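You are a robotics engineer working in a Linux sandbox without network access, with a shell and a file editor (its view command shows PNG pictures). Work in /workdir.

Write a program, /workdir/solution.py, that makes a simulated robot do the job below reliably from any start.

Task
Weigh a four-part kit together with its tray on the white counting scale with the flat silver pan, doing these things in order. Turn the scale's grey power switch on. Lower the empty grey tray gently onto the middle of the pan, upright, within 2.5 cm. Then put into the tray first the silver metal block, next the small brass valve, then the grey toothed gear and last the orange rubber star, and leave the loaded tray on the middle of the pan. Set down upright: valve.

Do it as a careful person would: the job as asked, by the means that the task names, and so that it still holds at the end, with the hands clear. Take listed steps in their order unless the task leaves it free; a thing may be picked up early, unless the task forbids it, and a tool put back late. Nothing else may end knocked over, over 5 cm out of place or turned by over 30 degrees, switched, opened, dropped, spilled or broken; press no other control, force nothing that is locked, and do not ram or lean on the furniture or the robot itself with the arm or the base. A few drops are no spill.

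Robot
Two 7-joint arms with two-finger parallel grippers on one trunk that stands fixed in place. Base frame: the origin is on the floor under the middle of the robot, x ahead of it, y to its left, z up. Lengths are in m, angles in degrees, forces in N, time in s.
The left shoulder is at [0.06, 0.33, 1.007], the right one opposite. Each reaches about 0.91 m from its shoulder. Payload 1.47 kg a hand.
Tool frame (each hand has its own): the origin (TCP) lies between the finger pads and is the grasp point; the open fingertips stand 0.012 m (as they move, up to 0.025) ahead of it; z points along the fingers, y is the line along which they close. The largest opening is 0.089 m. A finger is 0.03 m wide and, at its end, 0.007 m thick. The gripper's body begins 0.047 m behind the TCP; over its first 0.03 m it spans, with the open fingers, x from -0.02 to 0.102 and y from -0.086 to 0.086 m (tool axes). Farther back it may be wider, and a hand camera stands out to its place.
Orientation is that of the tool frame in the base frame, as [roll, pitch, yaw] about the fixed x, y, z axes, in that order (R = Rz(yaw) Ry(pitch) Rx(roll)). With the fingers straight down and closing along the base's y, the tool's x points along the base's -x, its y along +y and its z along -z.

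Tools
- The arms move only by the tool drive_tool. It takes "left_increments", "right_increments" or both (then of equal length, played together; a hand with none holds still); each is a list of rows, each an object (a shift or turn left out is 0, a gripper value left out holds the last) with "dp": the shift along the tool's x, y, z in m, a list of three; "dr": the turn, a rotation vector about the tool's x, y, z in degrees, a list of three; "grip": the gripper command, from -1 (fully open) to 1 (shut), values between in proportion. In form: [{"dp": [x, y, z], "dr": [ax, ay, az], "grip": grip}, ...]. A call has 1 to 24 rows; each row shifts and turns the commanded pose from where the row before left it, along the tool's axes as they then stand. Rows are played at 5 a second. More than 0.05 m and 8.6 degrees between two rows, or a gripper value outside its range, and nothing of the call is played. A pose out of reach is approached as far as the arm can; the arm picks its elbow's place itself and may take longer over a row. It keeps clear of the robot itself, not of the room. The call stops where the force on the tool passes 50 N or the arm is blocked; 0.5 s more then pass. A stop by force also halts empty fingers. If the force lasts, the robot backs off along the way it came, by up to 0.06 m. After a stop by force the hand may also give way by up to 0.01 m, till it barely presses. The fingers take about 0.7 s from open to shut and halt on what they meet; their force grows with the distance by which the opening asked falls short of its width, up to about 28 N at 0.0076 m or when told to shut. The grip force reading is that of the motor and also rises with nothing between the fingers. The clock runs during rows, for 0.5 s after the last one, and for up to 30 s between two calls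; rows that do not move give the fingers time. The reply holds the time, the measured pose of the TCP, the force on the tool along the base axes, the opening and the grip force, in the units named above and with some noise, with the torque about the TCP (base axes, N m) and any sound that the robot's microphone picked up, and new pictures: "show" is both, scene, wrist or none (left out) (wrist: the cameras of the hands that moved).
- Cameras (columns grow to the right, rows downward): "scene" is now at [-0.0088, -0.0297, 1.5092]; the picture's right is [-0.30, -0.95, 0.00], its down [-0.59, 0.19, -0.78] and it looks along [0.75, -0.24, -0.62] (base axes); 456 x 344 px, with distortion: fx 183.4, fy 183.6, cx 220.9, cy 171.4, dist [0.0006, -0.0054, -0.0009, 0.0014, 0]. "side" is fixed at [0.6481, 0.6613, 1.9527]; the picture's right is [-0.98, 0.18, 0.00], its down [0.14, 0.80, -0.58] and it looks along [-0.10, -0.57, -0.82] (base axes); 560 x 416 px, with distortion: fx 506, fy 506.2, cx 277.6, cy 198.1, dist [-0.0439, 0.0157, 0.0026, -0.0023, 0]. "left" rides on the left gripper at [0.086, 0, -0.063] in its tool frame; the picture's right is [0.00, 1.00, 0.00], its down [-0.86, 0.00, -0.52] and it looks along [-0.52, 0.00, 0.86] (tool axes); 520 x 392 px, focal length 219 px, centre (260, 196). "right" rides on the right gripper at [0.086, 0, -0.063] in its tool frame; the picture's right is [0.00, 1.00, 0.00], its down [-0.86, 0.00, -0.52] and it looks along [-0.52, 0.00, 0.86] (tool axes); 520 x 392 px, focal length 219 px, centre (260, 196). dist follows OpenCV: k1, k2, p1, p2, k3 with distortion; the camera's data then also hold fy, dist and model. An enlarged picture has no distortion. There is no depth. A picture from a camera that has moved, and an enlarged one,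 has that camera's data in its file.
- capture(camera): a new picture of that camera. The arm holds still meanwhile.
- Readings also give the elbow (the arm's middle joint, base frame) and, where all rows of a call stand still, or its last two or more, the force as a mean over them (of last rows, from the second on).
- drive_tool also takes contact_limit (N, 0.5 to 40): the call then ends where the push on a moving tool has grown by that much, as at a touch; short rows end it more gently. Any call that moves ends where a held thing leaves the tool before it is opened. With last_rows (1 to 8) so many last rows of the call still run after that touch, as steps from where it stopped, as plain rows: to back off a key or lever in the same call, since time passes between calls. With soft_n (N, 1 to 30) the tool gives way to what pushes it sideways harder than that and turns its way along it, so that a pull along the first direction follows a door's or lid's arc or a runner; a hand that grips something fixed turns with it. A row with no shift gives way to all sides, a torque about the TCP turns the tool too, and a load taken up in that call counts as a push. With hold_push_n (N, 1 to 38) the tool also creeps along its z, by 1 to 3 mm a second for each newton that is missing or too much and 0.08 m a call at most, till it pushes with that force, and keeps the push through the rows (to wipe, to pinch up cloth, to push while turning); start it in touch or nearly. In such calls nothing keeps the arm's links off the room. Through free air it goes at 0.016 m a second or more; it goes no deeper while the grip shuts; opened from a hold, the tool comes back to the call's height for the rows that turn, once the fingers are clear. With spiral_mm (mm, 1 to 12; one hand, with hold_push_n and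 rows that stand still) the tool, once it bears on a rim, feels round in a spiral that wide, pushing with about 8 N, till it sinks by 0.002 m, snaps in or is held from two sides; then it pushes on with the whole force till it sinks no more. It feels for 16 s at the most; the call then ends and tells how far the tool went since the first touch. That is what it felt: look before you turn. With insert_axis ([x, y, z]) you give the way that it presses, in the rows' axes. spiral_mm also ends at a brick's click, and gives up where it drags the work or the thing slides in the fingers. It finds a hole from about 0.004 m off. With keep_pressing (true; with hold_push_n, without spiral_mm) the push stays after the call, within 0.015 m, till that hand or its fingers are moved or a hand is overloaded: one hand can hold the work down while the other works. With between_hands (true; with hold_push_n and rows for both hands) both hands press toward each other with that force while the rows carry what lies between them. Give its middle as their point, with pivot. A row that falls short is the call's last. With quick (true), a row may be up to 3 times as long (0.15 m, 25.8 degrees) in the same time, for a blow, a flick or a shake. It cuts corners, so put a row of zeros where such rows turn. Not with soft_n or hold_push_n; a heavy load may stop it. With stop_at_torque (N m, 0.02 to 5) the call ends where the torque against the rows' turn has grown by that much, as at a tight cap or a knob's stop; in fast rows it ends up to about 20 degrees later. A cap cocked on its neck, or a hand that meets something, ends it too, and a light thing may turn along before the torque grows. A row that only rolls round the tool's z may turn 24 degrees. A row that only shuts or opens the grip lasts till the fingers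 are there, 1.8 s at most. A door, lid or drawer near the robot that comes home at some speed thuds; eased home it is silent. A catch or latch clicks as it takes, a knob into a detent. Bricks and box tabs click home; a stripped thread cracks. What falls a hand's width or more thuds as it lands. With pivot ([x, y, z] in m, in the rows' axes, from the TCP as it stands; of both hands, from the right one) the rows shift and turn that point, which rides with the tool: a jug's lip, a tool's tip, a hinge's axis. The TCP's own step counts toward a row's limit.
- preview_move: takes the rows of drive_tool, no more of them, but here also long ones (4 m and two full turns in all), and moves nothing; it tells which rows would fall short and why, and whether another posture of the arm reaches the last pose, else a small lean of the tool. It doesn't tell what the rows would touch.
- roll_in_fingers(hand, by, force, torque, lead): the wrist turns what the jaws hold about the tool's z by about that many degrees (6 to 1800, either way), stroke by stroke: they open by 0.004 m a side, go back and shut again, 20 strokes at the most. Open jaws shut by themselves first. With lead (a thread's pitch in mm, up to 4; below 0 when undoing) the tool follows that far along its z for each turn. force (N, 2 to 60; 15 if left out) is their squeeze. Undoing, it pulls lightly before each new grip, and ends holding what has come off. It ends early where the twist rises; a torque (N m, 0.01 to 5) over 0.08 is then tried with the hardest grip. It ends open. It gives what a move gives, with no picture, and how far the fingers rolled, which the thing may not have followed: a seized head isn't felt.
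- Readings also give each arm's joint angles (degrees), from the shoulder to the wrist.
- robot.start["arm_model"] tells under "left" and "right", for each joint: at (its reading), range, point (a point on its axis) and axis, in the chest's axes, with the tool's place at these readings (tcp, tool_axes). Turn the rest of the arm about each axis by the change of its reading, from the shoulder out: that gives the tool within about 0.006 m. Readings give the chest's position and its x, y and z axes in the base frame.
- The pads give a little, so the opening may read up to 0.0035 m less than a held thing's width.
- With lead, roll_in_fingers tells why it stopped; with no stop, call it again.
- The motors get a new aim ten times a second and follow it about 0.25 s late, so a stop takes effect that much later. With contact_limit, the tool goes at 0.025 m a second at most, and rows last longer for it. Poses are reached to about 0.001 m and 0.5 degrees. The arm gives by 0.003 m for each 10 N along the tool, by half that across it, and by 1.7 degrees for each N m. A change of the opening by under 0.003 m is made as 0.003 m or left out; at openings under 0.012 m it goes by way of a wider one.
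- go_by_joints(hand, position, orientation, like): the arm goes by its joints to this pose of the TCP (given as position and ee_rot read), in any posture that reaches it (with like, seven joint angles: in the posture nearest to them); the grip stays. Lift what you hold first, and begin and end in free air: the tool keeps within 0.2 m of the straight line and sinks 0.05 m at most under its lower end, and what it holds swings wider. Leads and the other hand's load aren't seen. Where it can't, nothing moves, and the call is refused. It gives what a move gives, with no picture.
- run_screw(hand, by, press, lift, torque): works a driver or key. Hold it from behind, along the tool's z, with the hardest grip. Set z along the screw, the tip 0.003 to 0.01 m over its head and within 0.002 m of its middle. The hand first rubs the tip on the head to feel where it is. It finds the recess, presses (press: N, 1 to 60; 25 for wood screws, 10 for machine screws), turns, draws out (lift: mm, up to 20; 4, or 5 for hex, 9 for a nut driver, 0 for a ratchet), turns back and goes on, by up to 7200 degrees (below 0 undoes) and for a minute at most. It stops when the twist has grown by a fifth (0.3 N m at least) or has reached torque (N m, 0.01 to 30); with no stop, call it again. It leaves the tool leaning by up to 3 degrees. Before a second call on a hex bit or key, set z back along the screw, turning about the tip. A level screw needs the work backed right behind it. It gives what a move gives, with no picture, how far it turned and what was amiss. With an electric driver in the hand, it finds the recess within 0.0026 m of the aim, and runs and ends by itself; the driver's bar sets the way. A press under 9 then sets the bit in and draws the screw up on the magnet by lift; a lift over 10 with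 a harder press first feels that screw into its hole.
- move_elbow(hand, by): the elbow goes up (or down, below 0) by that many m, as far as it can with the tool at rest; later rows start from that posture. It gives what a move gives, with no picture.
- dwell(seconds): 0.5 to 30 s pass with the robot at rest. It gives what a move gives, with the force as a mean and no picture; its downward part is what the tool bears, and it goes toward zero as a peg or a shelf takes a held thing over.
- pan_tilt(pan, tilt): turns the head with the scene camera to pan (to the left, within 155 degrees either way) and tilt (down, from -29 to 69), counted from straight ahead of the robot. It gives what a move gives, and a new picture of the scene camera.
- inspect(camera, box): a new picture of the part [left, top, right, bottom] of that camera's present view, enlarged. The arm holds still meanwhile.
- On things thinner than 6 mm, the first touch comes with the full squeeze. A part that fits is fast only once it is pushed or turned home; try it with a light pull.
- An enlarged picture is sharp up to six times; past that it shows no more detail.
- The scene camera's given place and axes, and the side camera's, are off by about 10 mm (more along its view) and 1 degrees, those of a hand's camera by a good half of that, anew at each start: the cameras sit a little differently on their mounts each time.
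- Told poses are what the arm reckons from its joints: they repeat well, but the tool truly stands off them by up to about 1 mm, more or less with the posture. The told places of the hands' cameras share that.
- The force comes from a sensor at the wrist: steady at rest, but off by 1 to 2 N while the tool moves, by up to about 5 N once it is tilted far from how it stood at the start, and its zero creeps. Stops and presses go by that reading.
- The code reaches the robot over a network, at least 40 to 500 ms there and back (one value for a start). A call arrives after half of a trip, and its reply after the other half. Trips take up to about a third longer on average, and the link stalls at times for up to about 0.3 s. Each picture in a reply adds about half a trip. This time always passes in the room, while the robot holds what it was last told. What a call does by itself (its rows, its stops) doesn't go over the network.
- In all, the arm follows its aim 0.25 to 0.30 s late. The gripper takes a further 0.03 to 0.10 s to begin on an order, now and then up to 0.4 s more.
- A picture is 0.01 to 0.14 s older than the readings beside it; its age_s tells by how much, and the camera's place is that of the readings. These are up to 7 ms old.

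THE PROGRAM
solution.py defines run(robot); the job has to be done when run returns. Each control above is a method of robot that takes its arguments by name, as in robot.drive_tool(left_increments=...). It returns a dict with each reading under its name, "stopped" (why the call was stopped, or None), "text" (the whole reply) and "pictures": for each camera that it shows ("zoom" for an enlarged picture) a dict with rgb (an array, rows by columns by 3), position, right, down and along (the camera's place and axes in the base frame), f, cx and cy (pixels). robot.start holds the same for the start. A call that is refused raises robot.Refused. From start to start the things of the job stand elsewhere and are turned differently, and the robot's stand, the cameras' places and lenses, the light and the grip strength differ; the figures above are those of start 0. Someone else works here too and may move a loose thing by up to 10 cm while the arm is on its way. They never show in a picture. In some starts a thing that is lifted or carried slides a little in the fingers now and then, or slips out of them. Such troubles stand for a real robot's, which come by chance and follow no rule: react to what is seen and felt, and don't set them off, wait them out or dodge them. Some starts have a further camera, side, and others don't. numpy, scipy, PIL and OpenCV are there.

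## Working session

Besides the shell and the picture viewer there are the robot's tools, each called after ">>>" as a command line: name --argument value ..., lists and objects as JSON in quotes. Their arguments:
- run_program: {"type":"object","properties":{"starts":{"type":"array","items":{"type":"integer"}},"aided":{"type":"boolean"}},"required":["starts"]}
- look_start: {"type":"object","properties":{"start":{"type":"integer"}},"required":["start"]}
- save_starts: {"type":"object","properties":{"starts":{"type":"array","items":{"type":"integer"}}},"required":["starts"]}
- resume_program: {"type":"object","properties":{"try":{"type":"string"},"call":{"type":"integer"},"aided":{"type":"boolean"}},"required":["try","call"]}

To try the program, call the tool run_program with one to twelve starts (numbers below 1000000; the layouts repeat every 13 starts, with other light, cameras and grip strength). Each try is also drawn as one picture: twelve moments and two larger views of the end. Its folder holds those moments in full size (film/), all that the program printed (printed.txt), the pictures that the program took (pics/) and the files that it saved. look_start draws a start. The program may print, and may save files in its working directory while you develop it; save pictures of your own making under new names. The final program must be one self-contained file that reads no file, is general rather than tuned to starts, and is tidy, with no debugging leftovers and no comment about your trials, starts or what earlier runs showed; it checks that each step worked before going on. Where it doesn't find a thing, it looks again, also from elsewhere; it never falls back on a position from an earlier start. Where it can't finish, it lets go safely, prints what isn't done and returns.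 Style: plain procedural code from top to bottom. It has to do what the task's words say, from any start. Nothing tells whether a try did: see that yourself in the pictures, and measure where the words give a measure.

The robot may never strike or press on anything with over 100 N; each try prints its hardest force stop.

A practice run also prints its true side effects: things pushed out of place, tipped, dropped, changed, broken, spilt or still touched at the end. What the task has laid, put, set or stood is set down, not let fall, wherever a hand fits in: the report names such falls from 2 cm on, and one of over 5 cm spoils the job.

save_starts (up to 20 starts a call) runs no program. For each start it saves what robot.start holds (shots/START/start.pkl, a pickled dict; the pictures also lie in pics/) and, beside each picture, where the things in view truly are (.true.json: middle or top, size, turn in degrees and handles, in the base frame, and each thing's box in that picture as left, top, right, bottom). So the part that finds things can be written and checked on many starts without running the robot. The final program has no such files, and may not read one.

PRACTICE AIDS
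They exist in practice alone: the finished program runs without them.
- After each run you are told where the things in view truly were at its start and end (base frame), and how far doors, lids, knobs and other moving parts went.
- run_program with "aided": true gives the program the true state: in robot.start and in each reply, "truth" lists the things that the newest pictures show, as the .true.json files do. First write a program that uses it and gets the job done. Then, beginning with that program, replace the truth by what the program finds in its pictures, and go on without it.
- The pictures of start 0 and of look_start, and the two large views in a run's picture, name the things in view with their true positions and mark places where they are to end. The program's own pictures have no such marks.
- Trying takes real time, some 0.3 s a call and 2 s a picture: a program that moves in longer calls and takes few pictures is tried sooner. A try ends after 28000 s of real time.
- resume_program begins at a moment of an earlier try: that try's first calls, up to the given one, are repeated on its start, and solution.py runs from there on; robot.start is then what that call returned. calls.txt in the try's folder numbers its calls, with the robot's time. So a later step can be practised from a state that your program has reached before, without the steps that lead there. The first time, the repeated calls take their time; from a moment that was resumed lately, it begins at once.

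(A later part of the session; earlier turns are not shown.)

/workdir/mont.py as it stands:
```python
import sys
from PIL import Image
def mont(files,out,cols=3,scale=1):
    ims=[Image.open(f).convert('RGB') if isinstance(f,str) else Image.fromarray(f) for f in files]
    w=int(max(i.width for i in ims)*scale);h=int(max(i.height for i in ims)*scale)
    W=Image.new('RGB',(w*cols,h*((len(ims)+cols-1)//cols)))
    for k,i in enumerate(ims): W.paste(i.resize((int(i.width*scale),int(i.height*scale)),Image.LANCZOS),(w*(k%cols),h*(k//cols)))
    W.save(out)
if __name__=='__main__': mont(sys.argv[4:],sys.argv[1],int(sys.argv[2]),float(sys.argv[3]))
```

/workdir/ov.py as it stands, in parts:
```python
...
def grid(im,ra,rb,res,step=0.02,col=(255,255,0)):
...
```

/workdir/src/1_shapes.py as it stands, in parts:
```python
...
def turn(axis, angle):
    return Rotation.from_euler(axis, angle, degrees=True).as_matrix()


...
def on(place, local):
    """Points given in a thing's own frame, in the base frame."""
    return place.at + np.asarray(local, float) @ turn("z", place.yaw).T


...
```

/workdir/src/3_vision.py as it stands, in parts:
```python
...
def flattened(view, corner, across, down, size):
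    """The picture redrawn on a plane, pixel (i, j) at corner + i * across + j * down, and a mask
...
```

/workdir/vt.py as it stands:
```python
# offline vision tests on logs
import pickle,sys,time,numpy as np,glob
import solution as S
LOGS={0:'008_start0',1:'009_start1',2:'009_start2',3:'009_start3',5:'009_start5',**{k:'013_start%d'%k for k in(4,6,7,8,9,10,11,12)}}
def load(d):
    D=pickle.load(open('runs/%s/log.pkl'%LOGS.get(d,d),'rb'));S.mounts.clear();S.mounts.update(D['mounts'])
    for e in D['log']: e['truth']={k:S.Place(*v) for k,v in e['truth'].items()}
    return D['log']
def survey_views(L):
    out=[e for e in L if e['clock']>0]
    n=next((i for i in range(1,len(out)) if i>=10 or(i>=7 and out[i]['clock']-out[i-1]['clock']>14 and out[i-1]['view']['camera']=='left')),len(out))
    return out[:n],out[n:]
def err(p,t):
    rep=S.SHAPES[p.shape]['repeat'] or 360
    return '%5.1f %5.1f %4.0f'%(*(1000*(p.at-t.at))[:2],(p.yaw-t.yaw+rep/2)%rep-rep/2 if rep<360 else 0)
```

View /workdir/v/m.png

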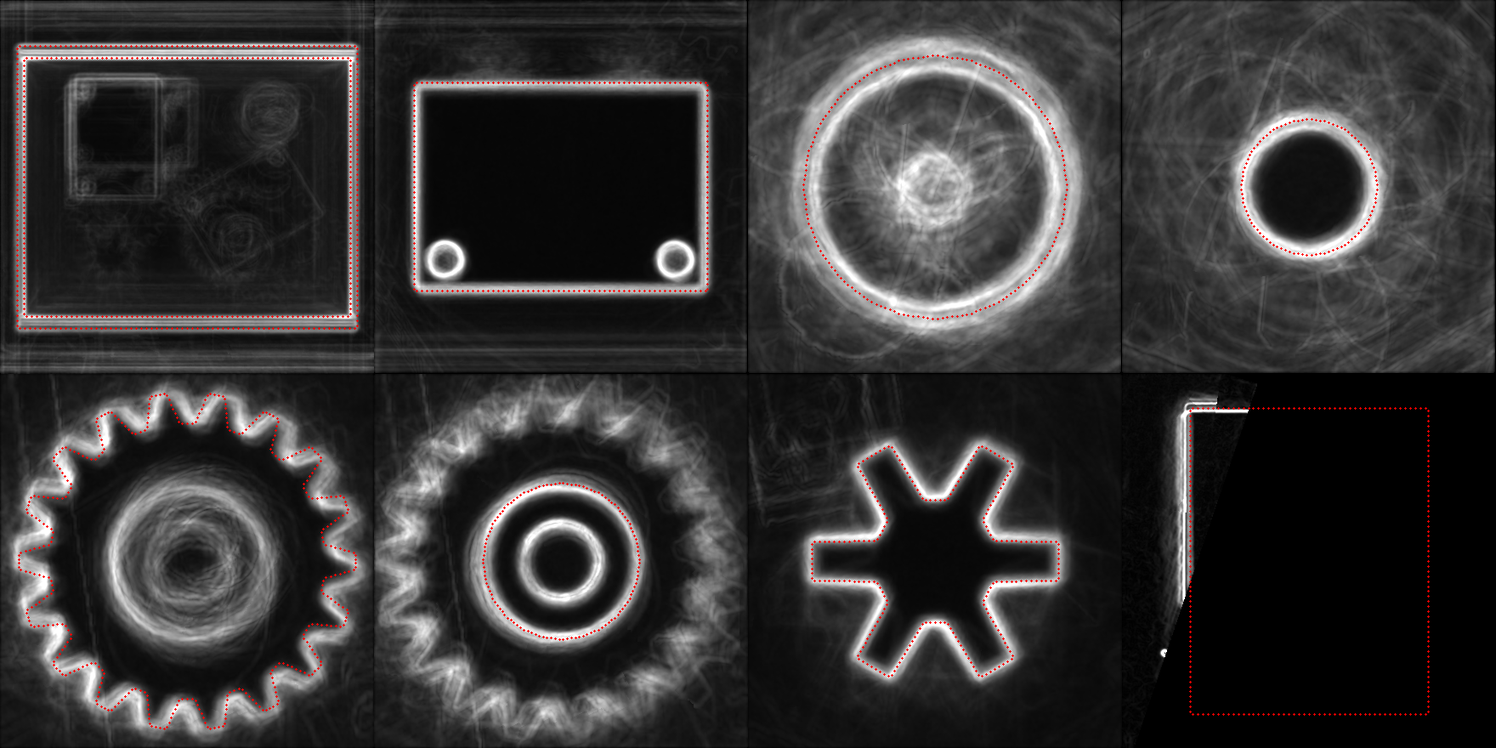

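```bash
cd /workdir && cat > t1.py <<'E'
from vt import *
import cv2
from mont import mont
from ov import grid
L=load(6);sv,rest=survey_views(L)
ims=[(e['view']['rgb']*(.4+.6*e['view']['mask'][...,None])).astype('u1') for e in sv]+[e['view']['rgb'] for e in L if e['view']['camera']=='scene']
mont(ims,'v/m.png',4,.62)
def avg(h,ru,rv,res=.0007):
    acc=0;cnt=0
    for s in range(13):
        L=load(s);sv,rest=survey_views(L);sc=sv[-1]['truth']['scale'];R=S.turn('z',sc.yaw)
        for e in sv+rest:
            im,seen=S.flattened(e['view'],S.on(sc,(ru[0],rv[0],h)),R[:,1]*res,R[:,0]*res,(int((rv[1]-rv[0])/res),int((ru[1]-ru[0])/res)))
            g=cv2.GaussianBlur(np.sqrt(im.astype('f4')+10),(0,0),1);p=(cv2.Scharr(g,-1,1,0)**2+cv2.Scharr(g,-1,0,1)**2).sum(2)/1024
            acc=acc+seen*p**.5;cnt=cnt+seen
    a=acc/np.maximum(cnt,5);return grid(cv2.cvtColor((a/np.percentile(a,99.7)*255).clip(0,255).astype('u1'),cv2.COLOR_GRAY2RGB),rv,ru,res,.04)
mont([avg(h,(-.16,.22),(.42,.9)) for h in(.003,.112)],'v/m2.png',2,1)
E
python3 t1.py
```

```text
(no output)
```

View /workdir/v/m.png

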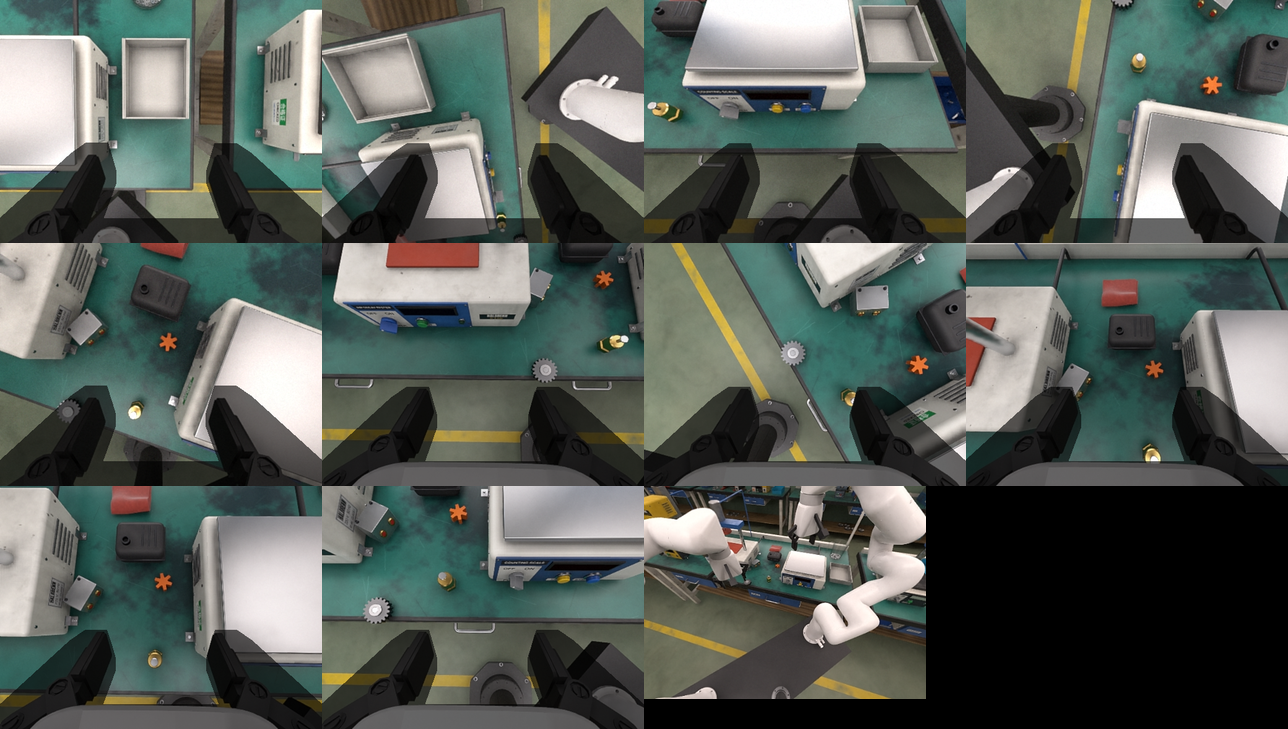

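View /workdir/v/m2.png

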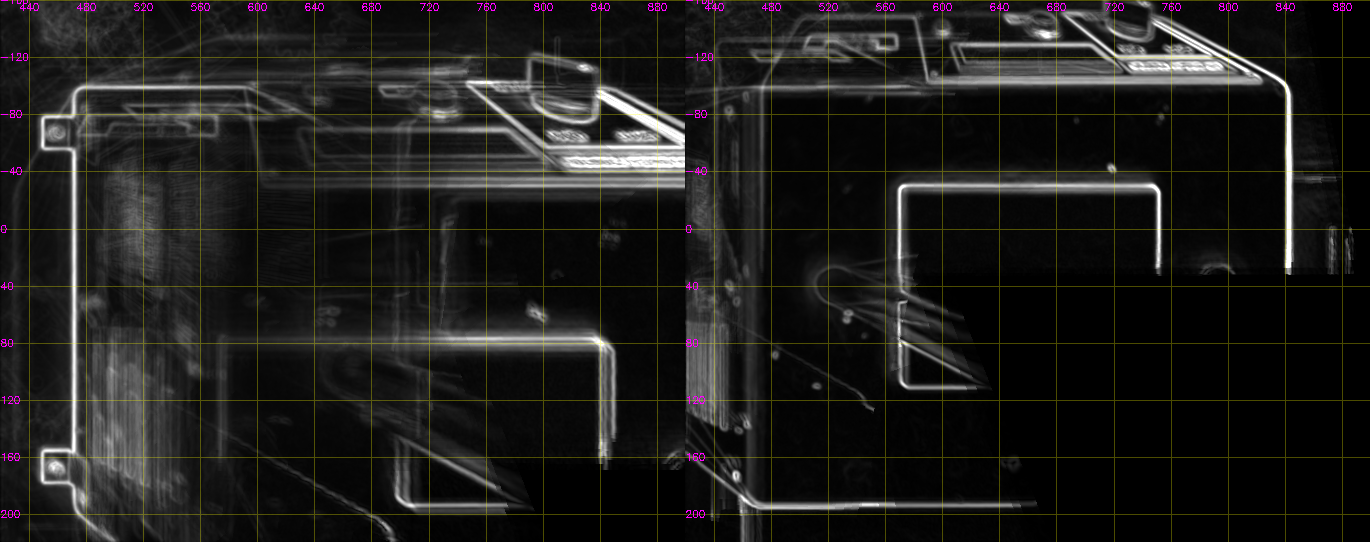

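```bash
cd /workdir && wc -l src/*.py dev_truth.py && cat src/1_shapes.py
```

```text
  154 src/1_shapes.py
  200 src/2_motion.py
  123 src/3_vision.py
   89 src/4_find.py
  397 src/5_task.py
   69 dev_truth.py
 1032 total
"""Weigh a four-part kit with its tray on the counting scale.

Lengths are in m and angles in degrees. Things are found by matching their outlines in the hand
cameras' pictures, and every move is checked against simple solids of what was found.
"""
import itertools
from collections import namedtuple

import cv2
import numpy as np
from scipy.optimize import least_squares
from scipy.spatial.transform import Rotation

HANDS = ("left", "right")
KIT = ("block", "valve", "gear", "star")
SHOULDER = {"left": np.array([0.06, 0.33, 1.007]), "right": np.array([0.06, -0.33, 1.007])}
UP = np.array([0.0, 0.0, 1.0])
BENCH = 0.8             # height of the work top
TRAVEL = BENCH + 0.22   # lowest height of a hand on its way
PAN = 0.126             # top of the pan above the bench
TRAY_FLOOR = 0.004
WIDEST = 0.0887         # the gripper's largest opening

Place = namedtuple("Place", "shape at yaw")     # `at` is the middle of the thing's foot
Grip = namedtuple("Grip", "yaws width low high offset", defaults=[(0.0, 0.0)])

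now = {}        # the newest readings
world = {}      # the Place of each thing as it was last seen


class Trouble(Exception):
    """A step of the job cannot be finished."""


# ---------------------------------------------------------------- what the things are like

def rectangle(half_x, half_y, x=0.0, y=0.0):
    return np.array([(1, 1), (-1, 1), (-1, -1), (1, -1)]) * (half_x, half_y) + (x, y)


def wheel(count, corners):
    """An outline made of `count` repeats of corners given as (angle, radius)."""
    angle, radius = np.array([(360 * k / count + a, r) for k in range(count) for a, r in corners]).T
    return radius[:, None] * np.column_stack([np.cos(np.radians(angle)), np.sin(np.radians(angle))])


def circle(radius, x=0.0, y=0.0):
    return wheel(24, [(0, radius)]) + (x, y)


def cuboid(length, width, height):
    """The block as it lies on one of its faces."""
    return dict(solids=[(0, 0, length / 2, width / 2, 0, height)], repeat=180,
                outlines=[(height, rectangle(length / 2 - 0.0005, width / 2 - 0.0005))],
                grips=[Grip((0, 180), width, height - 0.036, height),
                       Grip((90, 270), length, height - 0.036, height)])


ANY_YAW = tuple(range(0, 360, 10))

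# solids: upright prisms (x, y, half length, half width, added radius, top).
# outlines: level edges (height, corners). repeat: the turn after which the outlines look the same.
# grips: the tool's yaws, the width held and the heights between which the pads may bear.
SHAPES = {
    "scale": dict(
        solids=[(0, 0, 0.132, 0.15, 0.01, 0.11), (0, 0, 0.119, 0.139, 0, PAN),
                (-0.147, 0.005, 0.01, 0.011, 0, 0.052), (-0.147, -0.055, 0.01, 0.011, 0, 0.052),
                (-0.157, 0.103, 0.015, 0.015, 0, 0.059)],
        outlines=[(PAN, rectangle(0.118, 0.138))], repeat=180),
    "tester": dict(
        solids=[(0.01, 0, 0.15, 0.19, 0, 0.116), (0, 0, 0.042, 0.165, 0, 0.35),
                (0, 0, 0.01, 0.01, 0.055, 0.46), (-0.15, 0.075, 0.02, 0.05, 0, 0.06)],
        outlines=[(0.116, rectangle(0.07, 0.09))], repeat=180),
    "silencer": dict(
        solids=[(0, 0, 0.05, 0.036, 0.01, 0.053), (0, 0, 0.032, 0.012, 0.01, 0.065)],
        outlines=[(0.027, rectangle(0.061, 0.047))], repeat=180),
    "tray": dict(
        solids=[(x, 0, 0.002, 0.08, 0, 0.04) for x in (-0.098, 0.098)]
        + [(0, y, 0.1, 0.004, 0, 0.04) for y in (-0.08, 0.08)],
        outlines=[(0.04, rectangle(0.1, 0.083)), (0.04, rectangle(0.096, 0.076))], repeat=180,
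        grips=[Grip((yaw,), 0.004, 0.009, 0.04, (x, 0)) for x in (-0.098, 0.098) for yaw in (90, 270)]
        + [Grip((yaw,), 0.004, 0.009, 0.04, (0, y)) for y in (-0.078, 0.078) for yaw in (0, 180)]),
    "block": cuboid(0.07, 0.05, 0.045),
    "valve": dict(
        solids=[(0, 0, 0, 0, 0.019, 0.04), (0, 0, 0, 0, 0.008, 0.058)],
        outlines=[(0.039, circle(0.0155)), (0.055, circle(0.008))], repeat=0,
        grips=[Grip(ANY_YAW, 0.032, 0.016, 0.04)]),
    "gear": dict(
        solids=[(0, 0, 0, 0, 0.03, 0.018)],
        outlines=[(0.012, wheel(18, [(-7, 0.0243), (-2.8, 0.0298), (2.8, 0.0298), (7, 0.0243)])),
                  (0.017, circle(0.0138))], repeat=20,
        grips=[Grip(ANY_YAW, 0.059, 0.0025, 0.012)]),
    "star": dict(
        solids=[(0, 0, 0, 0, 0.022, 0.014)],
        outlines=[(0.014, wheel(6, [(-19, 0.011), (-9, 0.022), (9, 0.022), (19, 0.011)]))], repeat=60,
        grips=[Grip(tuple(y + d for y in range(0, 360, 60) for d in (-10, 0, 10)),
                    0.041, 0.0025, 0.014)]),
}

# The power switch in the scale's frame: where its axis meets the front panel, and its blade.
SWITCH = np.array([-0.142, 0.103, 0.043])
BLADE = Grip((0, 180), 0.012, 0.011, 0.03)
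OFF, ON = -45, 45

# Where in the tray each part goes by preference, along the scale's axes: the tall ones at the back.
TRAY_SPOTS = {"block": (0.042, -0.046), "valve": (0.048, 0.046), "gear": (-0.026, 0.04),
              "star": (-0.036, -0.042)}


def turn(axis, angle):
    return Rotation.from_euler(axis, angle, degrees=True).as_matrix()


def wrap(angle):
    return (angle + 180) % 360 - 180


def heading(vector):
    return np.degrees(np.arctan2(vector[..., 1], vector[..., 0]))


def on(place, local):
    """Points given in a thing's own frame, in the base frame."""
    return place.at + np.asarray(local, float) @ turn("z", place.yaw).T


def within(place, points):
    """Points given in the base frame, in a thing's own frame."""
    return (points - place.at) @ turn("z", place.yaw)


def distance_to(points, places):
    """How far each point is from the nearest solid. The solids reach down without end, so a
    point that is clear of them can be reached from straight above."""
    nearest = np.ones(points.shape[:-1], np.float32)
    for place in places:
        local = within(place, points.reshape(-1, 3)).astype(np.float32).T
        for x, y, half_x, half_y, radius, top in SHAPES[place.shape]["solids"]:
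            dx, dy, dz = abs(local[0] - x) - half_x, abs(local[1] - y) - half_y, local[2] - top
            side = np.hypot(dx.clip(0), dy.clip(0)) + np.maximum(dx, dy).clip(None, 0) - radius
            gap = np.hypot(side.clip(0), dz.clip(0)) + np.maximum(side, dz).clip(None, 0)
            nearest = np.minimum(nearest, gap.reshape(nearest.shape))
    return nearest


def top_of(place):
    return place.at[2] + max(solid[-1] for solid in SHAPES[place.shape]["solids"])


def others(name=None, above=0.0):
    """Everything but the named thing that stands out over the given height."""
    return [place for key, place in world.items() if key != name and top_of(place) > above + 0.003]
```

```bash
cd /workdir && cat src/2_motion.py src/3_vision.py
```

```text
# ---------------------------------------------------------------- the hand and the arm

def tool_axes(yaw, lean=0.0):
    """Fingers down with the camera's side toward `yaw`, then leant so that they point that way."""
    return turn("z", yaw) @ turn("y", -lean) @ np.diag([1.0, -1.0, -1.0])


def fingertip(opening):
    """How far the fingertips stand ahead of the TCP; they swing on links as they close."""
    return np.sqrt(0.055 ** 2 - (opening / 2 - 0.0089) ** 2) - 0.03


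def lattice(xs, ys, zs):
    return np.array(list(itertools.product(xs, ys, zs)), float)


def hand_points(opening):
    """Points on the gripper's skin, in the tool frame."""
    tip, half = fingertip(opening), opening / 2
    across = np.linspace(-0.016, 0.016, 5)
    knuckle = np.linspace((half + 0.018, tip - 0.04), (0.053 + 0.37 * opening, tip - 0.071), 5)
    one_side = [lattice(across, [half, half + 0.007], [tip]),
                lattice(across[::2], [half + 0.013], tip - np.array([0.01, 0.02, 0.03, 0.04])),
                lattice(across[::4], [half], tip - np.array([0.012, 0.025, 0.04])),
                [(x, y, z) for x in (-0.007, 0.007) for y, z in knuckle]]
    for z in np.linspace(-0.047, -0.15, 6):
        thick = np.interp(-z, (0.047, 0.15), (0.023, 0.038))
        one_side += [lattice([-thick, thick], [0.008, 0.025, 0.042], [z]), lattice([0], [0.052], [z])]
    one_side += [lattice([0], [0.008, 0.028], [-0.047]),
                 lattice([-0.057], [0.015], [-0.08, -0.1, -0.125]),
                 [(x, 0.014, z) for x, z in ((0.078, -0.076), (0.095, -0.061), (0.108, -0.083))]]
    points = np.vstack(one_side)
    return np.vstack([points, points * (1, -1, 1)])


def arm_line(hand, at, axes):
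    """The wrist's joint centre, and points along the wrist and the forearm with the elbow up."""
    z = axes[..., 2]
    neck = at - 0.247 * z
    inward = SHOULDER[hand] + 0.25 * UP - neck
    inward = inward - z * (inward * z).sum(-1, keepdims=True)
    wrist = neck + 0.076 * inward / np.linalg.norm(inward, axis=-1, keepdims=True)
    elbow = (wrist + SHOULDER[hand]) / 2 + 0.1 * UP
    line = [at - 0.19 * z, neck] + [wrist + k * (elbow - wrist) for k in (0, 0.2, 0.4, 0.6)]
    return wrist, np.stack(line, -2)


def stretch(hand, at, axes):
    return np.linalg.norm(arm_line(hand, at, axes)[0] - SHOULDER[hand], axis=-1)


def in_reach(hand, at, axes):
    """A quick estimate; the robot's own preview has the last word."""
    return (abs(stretch(hand, at, axes) - 0.404) < 0.234) & (abs(twist(hand, at, axes)) < 160)


def twist(hand, at, axes):
    """The tool's yaw counted from the arm's direction, which is about what the last joint reads."""
    yaw = np.arctan2(axes[..., 1, 0] + axes[..., 0, 1], axes[..., 0, 0] - axes[..., 1, 1])
    return wrap(np.degrees(yaw) - heading(at - SHOULDER[hand]))


def clearance(hand, at, axes, points, places):
    """The least gap between the things and the arm with these tool points, for each pose."""
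    gap = distance_to(at[..., None, :] + points @ np.swapaxes(axes, -1, -2), places).min(-1)
    thickness = np.array([0.042, 0.046, 0.06, 0.06, 0.06, 0.06])
    return np.minimum(gap, (distance_to(arm_line(hand, at, axes)[1], places) - thickness).min(-1))


# ---------------------------------------------------------------- moving

def ask(robot, control, **arguments):
    reply = getattr(robot, control)(**arguments)
    now.update(reply)
    return reply


def pose(hand):
    return np.array(now[hand + "_position"]), turn("xyz", now[hand + "_ee_rot"])


def opening_of(hand):
    return now[hand + "_opening"]


def rows_through(start, poses, step, swing):
    rows = []
    for (at, axes), (next_at, next_axes) in zip([start] + poses, poses):
        spin = Rotation.from_matrix(axes.T @ next_axes).as_rotvec(degrees=True)
        count = int(max(np.linalg.norm(next_at - at) / step, np.linalg.norm(spin) / swing)) + 1
        for k in range(count):
            here = axes @ Rotation.from_rotvec(spin * k / count, degrees=True).as_matrix()
            rows.append({"dp": ((next_at - at) @ here / count).tolist(), "dr": (spin / count).tolist()})
    return rows


def drive(robot, hand, poses, step=0.045, swing=8.0, **options):
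    """Goes through the poses in straight lines. Returns why it was stopped, or None."""
    rows = rows_through(pose(hand), poses, step, swing) + [{"dp": [0, 0, 0]}] * 2
    for first in range(0, len(rows), 24):
        reply = ask(robot, "drive_tool", **{hand + "_increments": rows[first:first + 24]}, **options)
        if reply["stopped"]:
            return reply["stopped"]
    return None


def shift(robot, hand, by, step=0.02, **options):
    at, axes = pose(hand)
    return drive(robot, hand, [(at + by, axes)], step, **options)


def set_fingers(robot, hand, opening):
    command = float(np.clip(1 - 2 * opening / WIDEST, -1, 1))
    ask(robot, "drive_tool", **{hand + "_increments": [{"grip": command}] * 2})


def playable(robot, hand, poses):
    """Whether the arm can follow these poses from where it is."""
    rows = rows_through(pose(hand), poses, 2.0, 100.0)
    try:
        return "fall short" not in robot.preview_move(**{hand + "_increments": rows})["text"]
    except robot.Refused:
        return False


def between(hand, start, goal, count):
    """Poses on the straight line to the goal, turning the way round that the last joint allows."""
    ends = []
    for at, axes in (start, goal):
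        angle = twist(hand, at, axes)
        if np.allclose(axes, pose(hand)[1]) and np.allclose(at[:2], pose(hand)[0][:2]):
            joint = now[hand + "_joint angles"][6] * (1 if hand == "left" else -1)
            angle = joint + wrap(angle - joint)
        yaw = angle + heading(at - SHOULDER[hand])
        tilt = Rotation.from_matrix(tool_axes(yaw).T @ axes).as_rotvec()
        ends.append(np.r_[at, yaw, tilt])
    return [(p[:3], tool_axes(p[3]) @ Rotation.from_rotvec(p[4:]).as_matrix())
            for p in np.linspace(*ends, count + 1)[1:]]


def climb(hand, start, height=TRAVEL):
    """Poses from start straight up to the height, drawing in where the arm would be too short."""
    (at, axes), poses = start, [start]
    for z in np.arange(at[2], height, 0.025):
        at = np.r_[at[:2], min(z + 0.025, height)]
        while stretch(hand, at, axes) > 0.636:
            at = at + 0.004 * (SHOULDER[hand] - at) * (1, 1, 0)
        poses.append((at, axes))
    return poses


def straightened(poses):
    """The same way without the poses that lie on a straight line between their neighbours."""
    bends = [b for a, b, c in zip(poses, poses[1:], poses[2:])
             if np.linalg.norm(np.cross(b[0] - a[0], c[0] - b[0])) > 1e-5]
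    return bends + poses[-1:]


def route(hand, start, goal, points, places):
    """Poses from start up, across and down to the goal, going higher or drawing in toward the
    robot where something is in the way. None if there is no such way."""
    def gaps(poses, places):
        return clearance(hand, *map(np.array, zip(*poses)), points, places)

    tall = [place for place in places if top_of(place) > TRAVEL]
    for pull, rise in itertools.product((0, 0.2, 0.4), (0, 0.02, 0.04, 0.06)):
        up, down = climb(hand, start, TRAVEL + rise), climb(hand, goal, TRAVEL + rise)
        at, axes = between(hand, up[-1], down[-1], 2)[0]
        via = (at + pull * (SHOULDER[hand] - at) * (1, 1, 0), axes)
        across = between(hand, up[-1], via, 12) + between(hand, via, down[-1], 12)
        if (max(stretch(hand, *step) for step in across) < 0.645
                and gaps(across, places).min() > min(0.022, gaps([up[-1], down[-1]], tall).min() - 0.002)
                and all(g.min() > min(0.01, g[0] - 0.002) for g in (gaps(up, places), gaps(down, places)))):
            return straightened(up) + across[5::6] + straightened(down[::-1])
    return None


def way_to(hand, goal):
    return route(hand, pose(hand), goal, hand_points(WIDEST), others())


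def park(robot, hand):
    """Takes the hand up and out to its own side, and the arm back to its elbow-up posture."""
    side = 1 if hand == "left" else -1
    goal = (SHOULDER[hand] + (0.19, 0.22 * side, 0.18), tool_axes(30 * side))
    if np.linalg.norm(pose(hand)[0] - goal[0]) > 0.03:
        drive(robot, hand, way_to(hand, goal) or climb(hand, pose(hand)))
    posture = [-49 * side, -32, 0, 105, 0, 104, -19 * side]
    if np.linalg.norm(pose(hand)[0] - goal[0]) < 0.06 and not np.allclose(now[hand + "_joint angles"], posture, atol=35):
        try:
            ask(robot, "go_by_joints", hand=hand, position=goal[0].tolist(), like=posture,
                orientation=Rotation.from_matrix(goal[1]).as_euler("xyz", degrees=True).tolist())
        except robot.Refused:
            pass


def make_way_for(robot, hand):
    park(robot, "right" if hand == "left" else "left")


# ---------------------------------------------------------------- pictures

CAMERA = np.array([0.086, 0.0, -0.063])     # a hand camera's place in the tool frame
GAZE = np.array([-0.38, 0.0, 0.925])        # the middle of what it sees past the fingers
mounts = {}                                 # each hand camera's measured shift and turn


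def as_view(picture, camera):
    """A picture with its camera's data and a mask of where it shows the room, not the hand."""
    view = dict(camera=camera, rgb=picture["rgb"], position=np.array(picture["position"]),
                axes=np.column_stack([picture[key] for key in ("right", "down", "along")]),
                lens=np.array([[picture["f"], 0, picture["cx"] - 0.5],
                               [0, picture.get("fy", picture["f"]), picture["cy"] - 0.5], [0, 0, 1]]),
                mask=np.ones(picture["rgb"].shape[:2], np.uint8))
    if "dist" in picture:
        view["rgb"] = cv2.undistort(view["rgb"], view["lens"], np.array(picture["dist"]))
    if camera in HANDS:
        at, axes = pose(camera)
        points = hand_points(opening_of(camera))
        points = points[(points[:, 2] > -0.065) & (points[:, 0] < 0.03) & (abs(points[:, 1]) >= opening_of(camera) / 2)]
        for side in (1, -1):
            pixels = project(view, at + points[side * points[:, 1] > 0] @ axes.T)
            cv2.fillConvexPoly(view["mask"], cv2.convexHull(pixels.astype(np.int32)), 0)
        view["mask"][-30:] = 0
        view["mask"] = cv2.erode(view["mask"], np.ones((21, 21), np.uint8))
    return view


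def camera_pose(view, mount=None):
    mount = mounts.get(view["camera"], np.zeros(6)) if mount is None else mount
    return (view["position"] + view["axes"] @ mount[:3],
            view["axes"] @ Rotation.from_rotvec(mount[3:]).as_matrix())


def project(view, points):
    position, axes = camera_pose(view)
    pixels = (points - position) @ axes @ view["lens"].T
    return pixels[..., :2] / pixels[..., 2:].clip(1e-3)


def flattened(view, corner, across, down, size):
    """The picture redrawn on a plane, pixel (i, j) at corner + i * across + j * down, and a mask
    of where it is seen."""
    position, axes = camera_pose(view)
    to_picture = view["lens"] @ axes.T @ np.column_stack([across, down, corner - position])
    image = cv2.warpPerspective(view["rgb"], to_picture, size, flags=cv2.WARP_INVERSE_MAP | cv2.INTER_CUBIC,
                                borderMode=cv2.BORDER_REPLICATE)
    seen = cv2.warpPerspective(view["mask"], to_picture, size, flags=cv2.WARP_INVERSE_MAP)
    depth = to_picture[2, 0] * np.arange(size[0]) + to_picture[2, 1] * np.arange(size[1])[:, None]
    return image, (seen > 0) & (depth + to_picture[2, 2] > 0.02)


def photograph(robot, camera):
    return as_view(ask(robot, "capture", camera=camera)["pictures"][camera], camera)


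def look_at(robot, hand, target, eye, yaw):
    """A view of the target from as near to `eye` and `yaw` as the hand can go, or None."""
    inward = (SHOULDER[hand] - eye) * (1, 1, 0) / np.linalg.norm((SHOULDER[hand] - eye)[:2])
    options = lattice(np.arange(0, 0.36, 0.04), np.arange(-120, 121, 20), np.arange(0, 71, 10))
    eyes = eye + options[:, :1] * inward
    axes = tool_axes(yaw + options[:, 1], options[:, 2])
    at = eyes - axes @ CAMERA
    sight = (target - eyes) / np.linalg.norm(target - eyes, axis=1, keepdims=True)
    askew = np.degrees(np.arccos(((axes @ GAZE) * sight).sum(1).clip(-1, 1)))
    cost = options[:, 0] / 0.04 + abs(options[:, 1]) / 30 + (askew / 12) ** 2
    usable = (askew < 30) & in_reach(hand, at, axes) & (at[:, 2] > BENCH + 0.09)
    usable &= clearance(hand, at, axes, hand_points(WIDEST), others()) > 0.04
    if usable.any():
        make_way_for(robot, hand)
    for k in [k for k in np.argsort(cost) if usable[k]][:12]:
        way = way_to(hand, (at[k], axes[k]))
        if way and playable(robot, hand, way):
            drive(robot, hand, way)
            return photograph(robot, hand)
    return None


def landmarks(view):
    """Rays to the corners and marks in a view, in the camera's axes, and their descriptions."""
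    position, axes = camera_pose(view)
    corner, steps = np.r_[position[:2] - 0.4, BENCH + 0.02], 0.0008 * np.eye(3)[:2]
    image, seen = flattened(view, corner, *steps, (1000, 1000))
    sift = cv2.SIFT_create(1200, contrastThreshold=0.02, enable_precise_upscale=True)
    found = sift.detect(image, cv2.erode(seen.astype(np.uint8), np.ones((11, 11), np.uint8)))
    upright = {p.pt: cv2.KeyPoint(*p.pt, p.size, 0, p.response, p.octave) for p in found if p.size < 12}
    found, descriptions = sift.compute(image, list(upright.values()))
    rays = (corner + np.array([p.pt for p in found]).reshape(-1, 2) @ steps - position) @ axes
    return rays / np.linalg.norm(rays, axis=1, keepdims=True), descriptions


def calibrate(views):
    """Measures how the hand cameras truly sit: rays to the same mark must meet."""
    views = [view for view in views if view["camera"] in HANDS]
    marks = [landmarks(view) for view in views]
    pairs, rays = [], []
    for i, j in itertools.combinations(range(len(views)), 2):
        apart = np.linalg.norm(views[i]["position"] - views[j]["position"])
        if 0.03 < apart < 0.5 and min(len(marks[i][0]), len(marks[j][0])) > 1:
            for best, second in cv2.BFMatcher().knnMatch(marks[i][1], marks[j][1], k=2):
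                if best.distance < 0.75 * second.distance:
                    pairs.append((i, j))
                    rays.append((marks[i][0][best.queryIdx], marks[j][0][best.trainIdx]))
    if len(pairs) < 100:
        raise Trouble("the hand cameras see too little to be calibrated")
    pairs, rays = np.array(pairs), np.array(rays)

    def misses(values, keep):
        mount = dict(zip(HANDS, values.reshape(2, 6)))
        positions, axes = map(np.array, zip(*[camera_pose(v, mount[v["camera"]]) for v in views]))
        a, b = np.einsum("nkij,nkj->kni", axes[pairs[keep]], rays[keep])
        base = positions[pairs[keep, 1]] - positions[pairs[keep, 0]]
        spread = np.sqrt((np.cross(a, base) ** 2 + np.cross(b, base) ** 2).sum(1))
        return (np.cross(a, b) * base).sum(1) / spread

    values = np.zeros(12)
    for limit in (0.04, 0.015, 0.005):
        keep = abs(misses(values, slice(None))) < limit
        values = least_squares(lambda v: np.r_[misses(v, keep), 0.1 * v], values, loss="cauchy",
                               f_scale=limit / 4, x_scale=0.01).x
    mounts.update(zip(HANDS, values.reshape(2, 6)))
```

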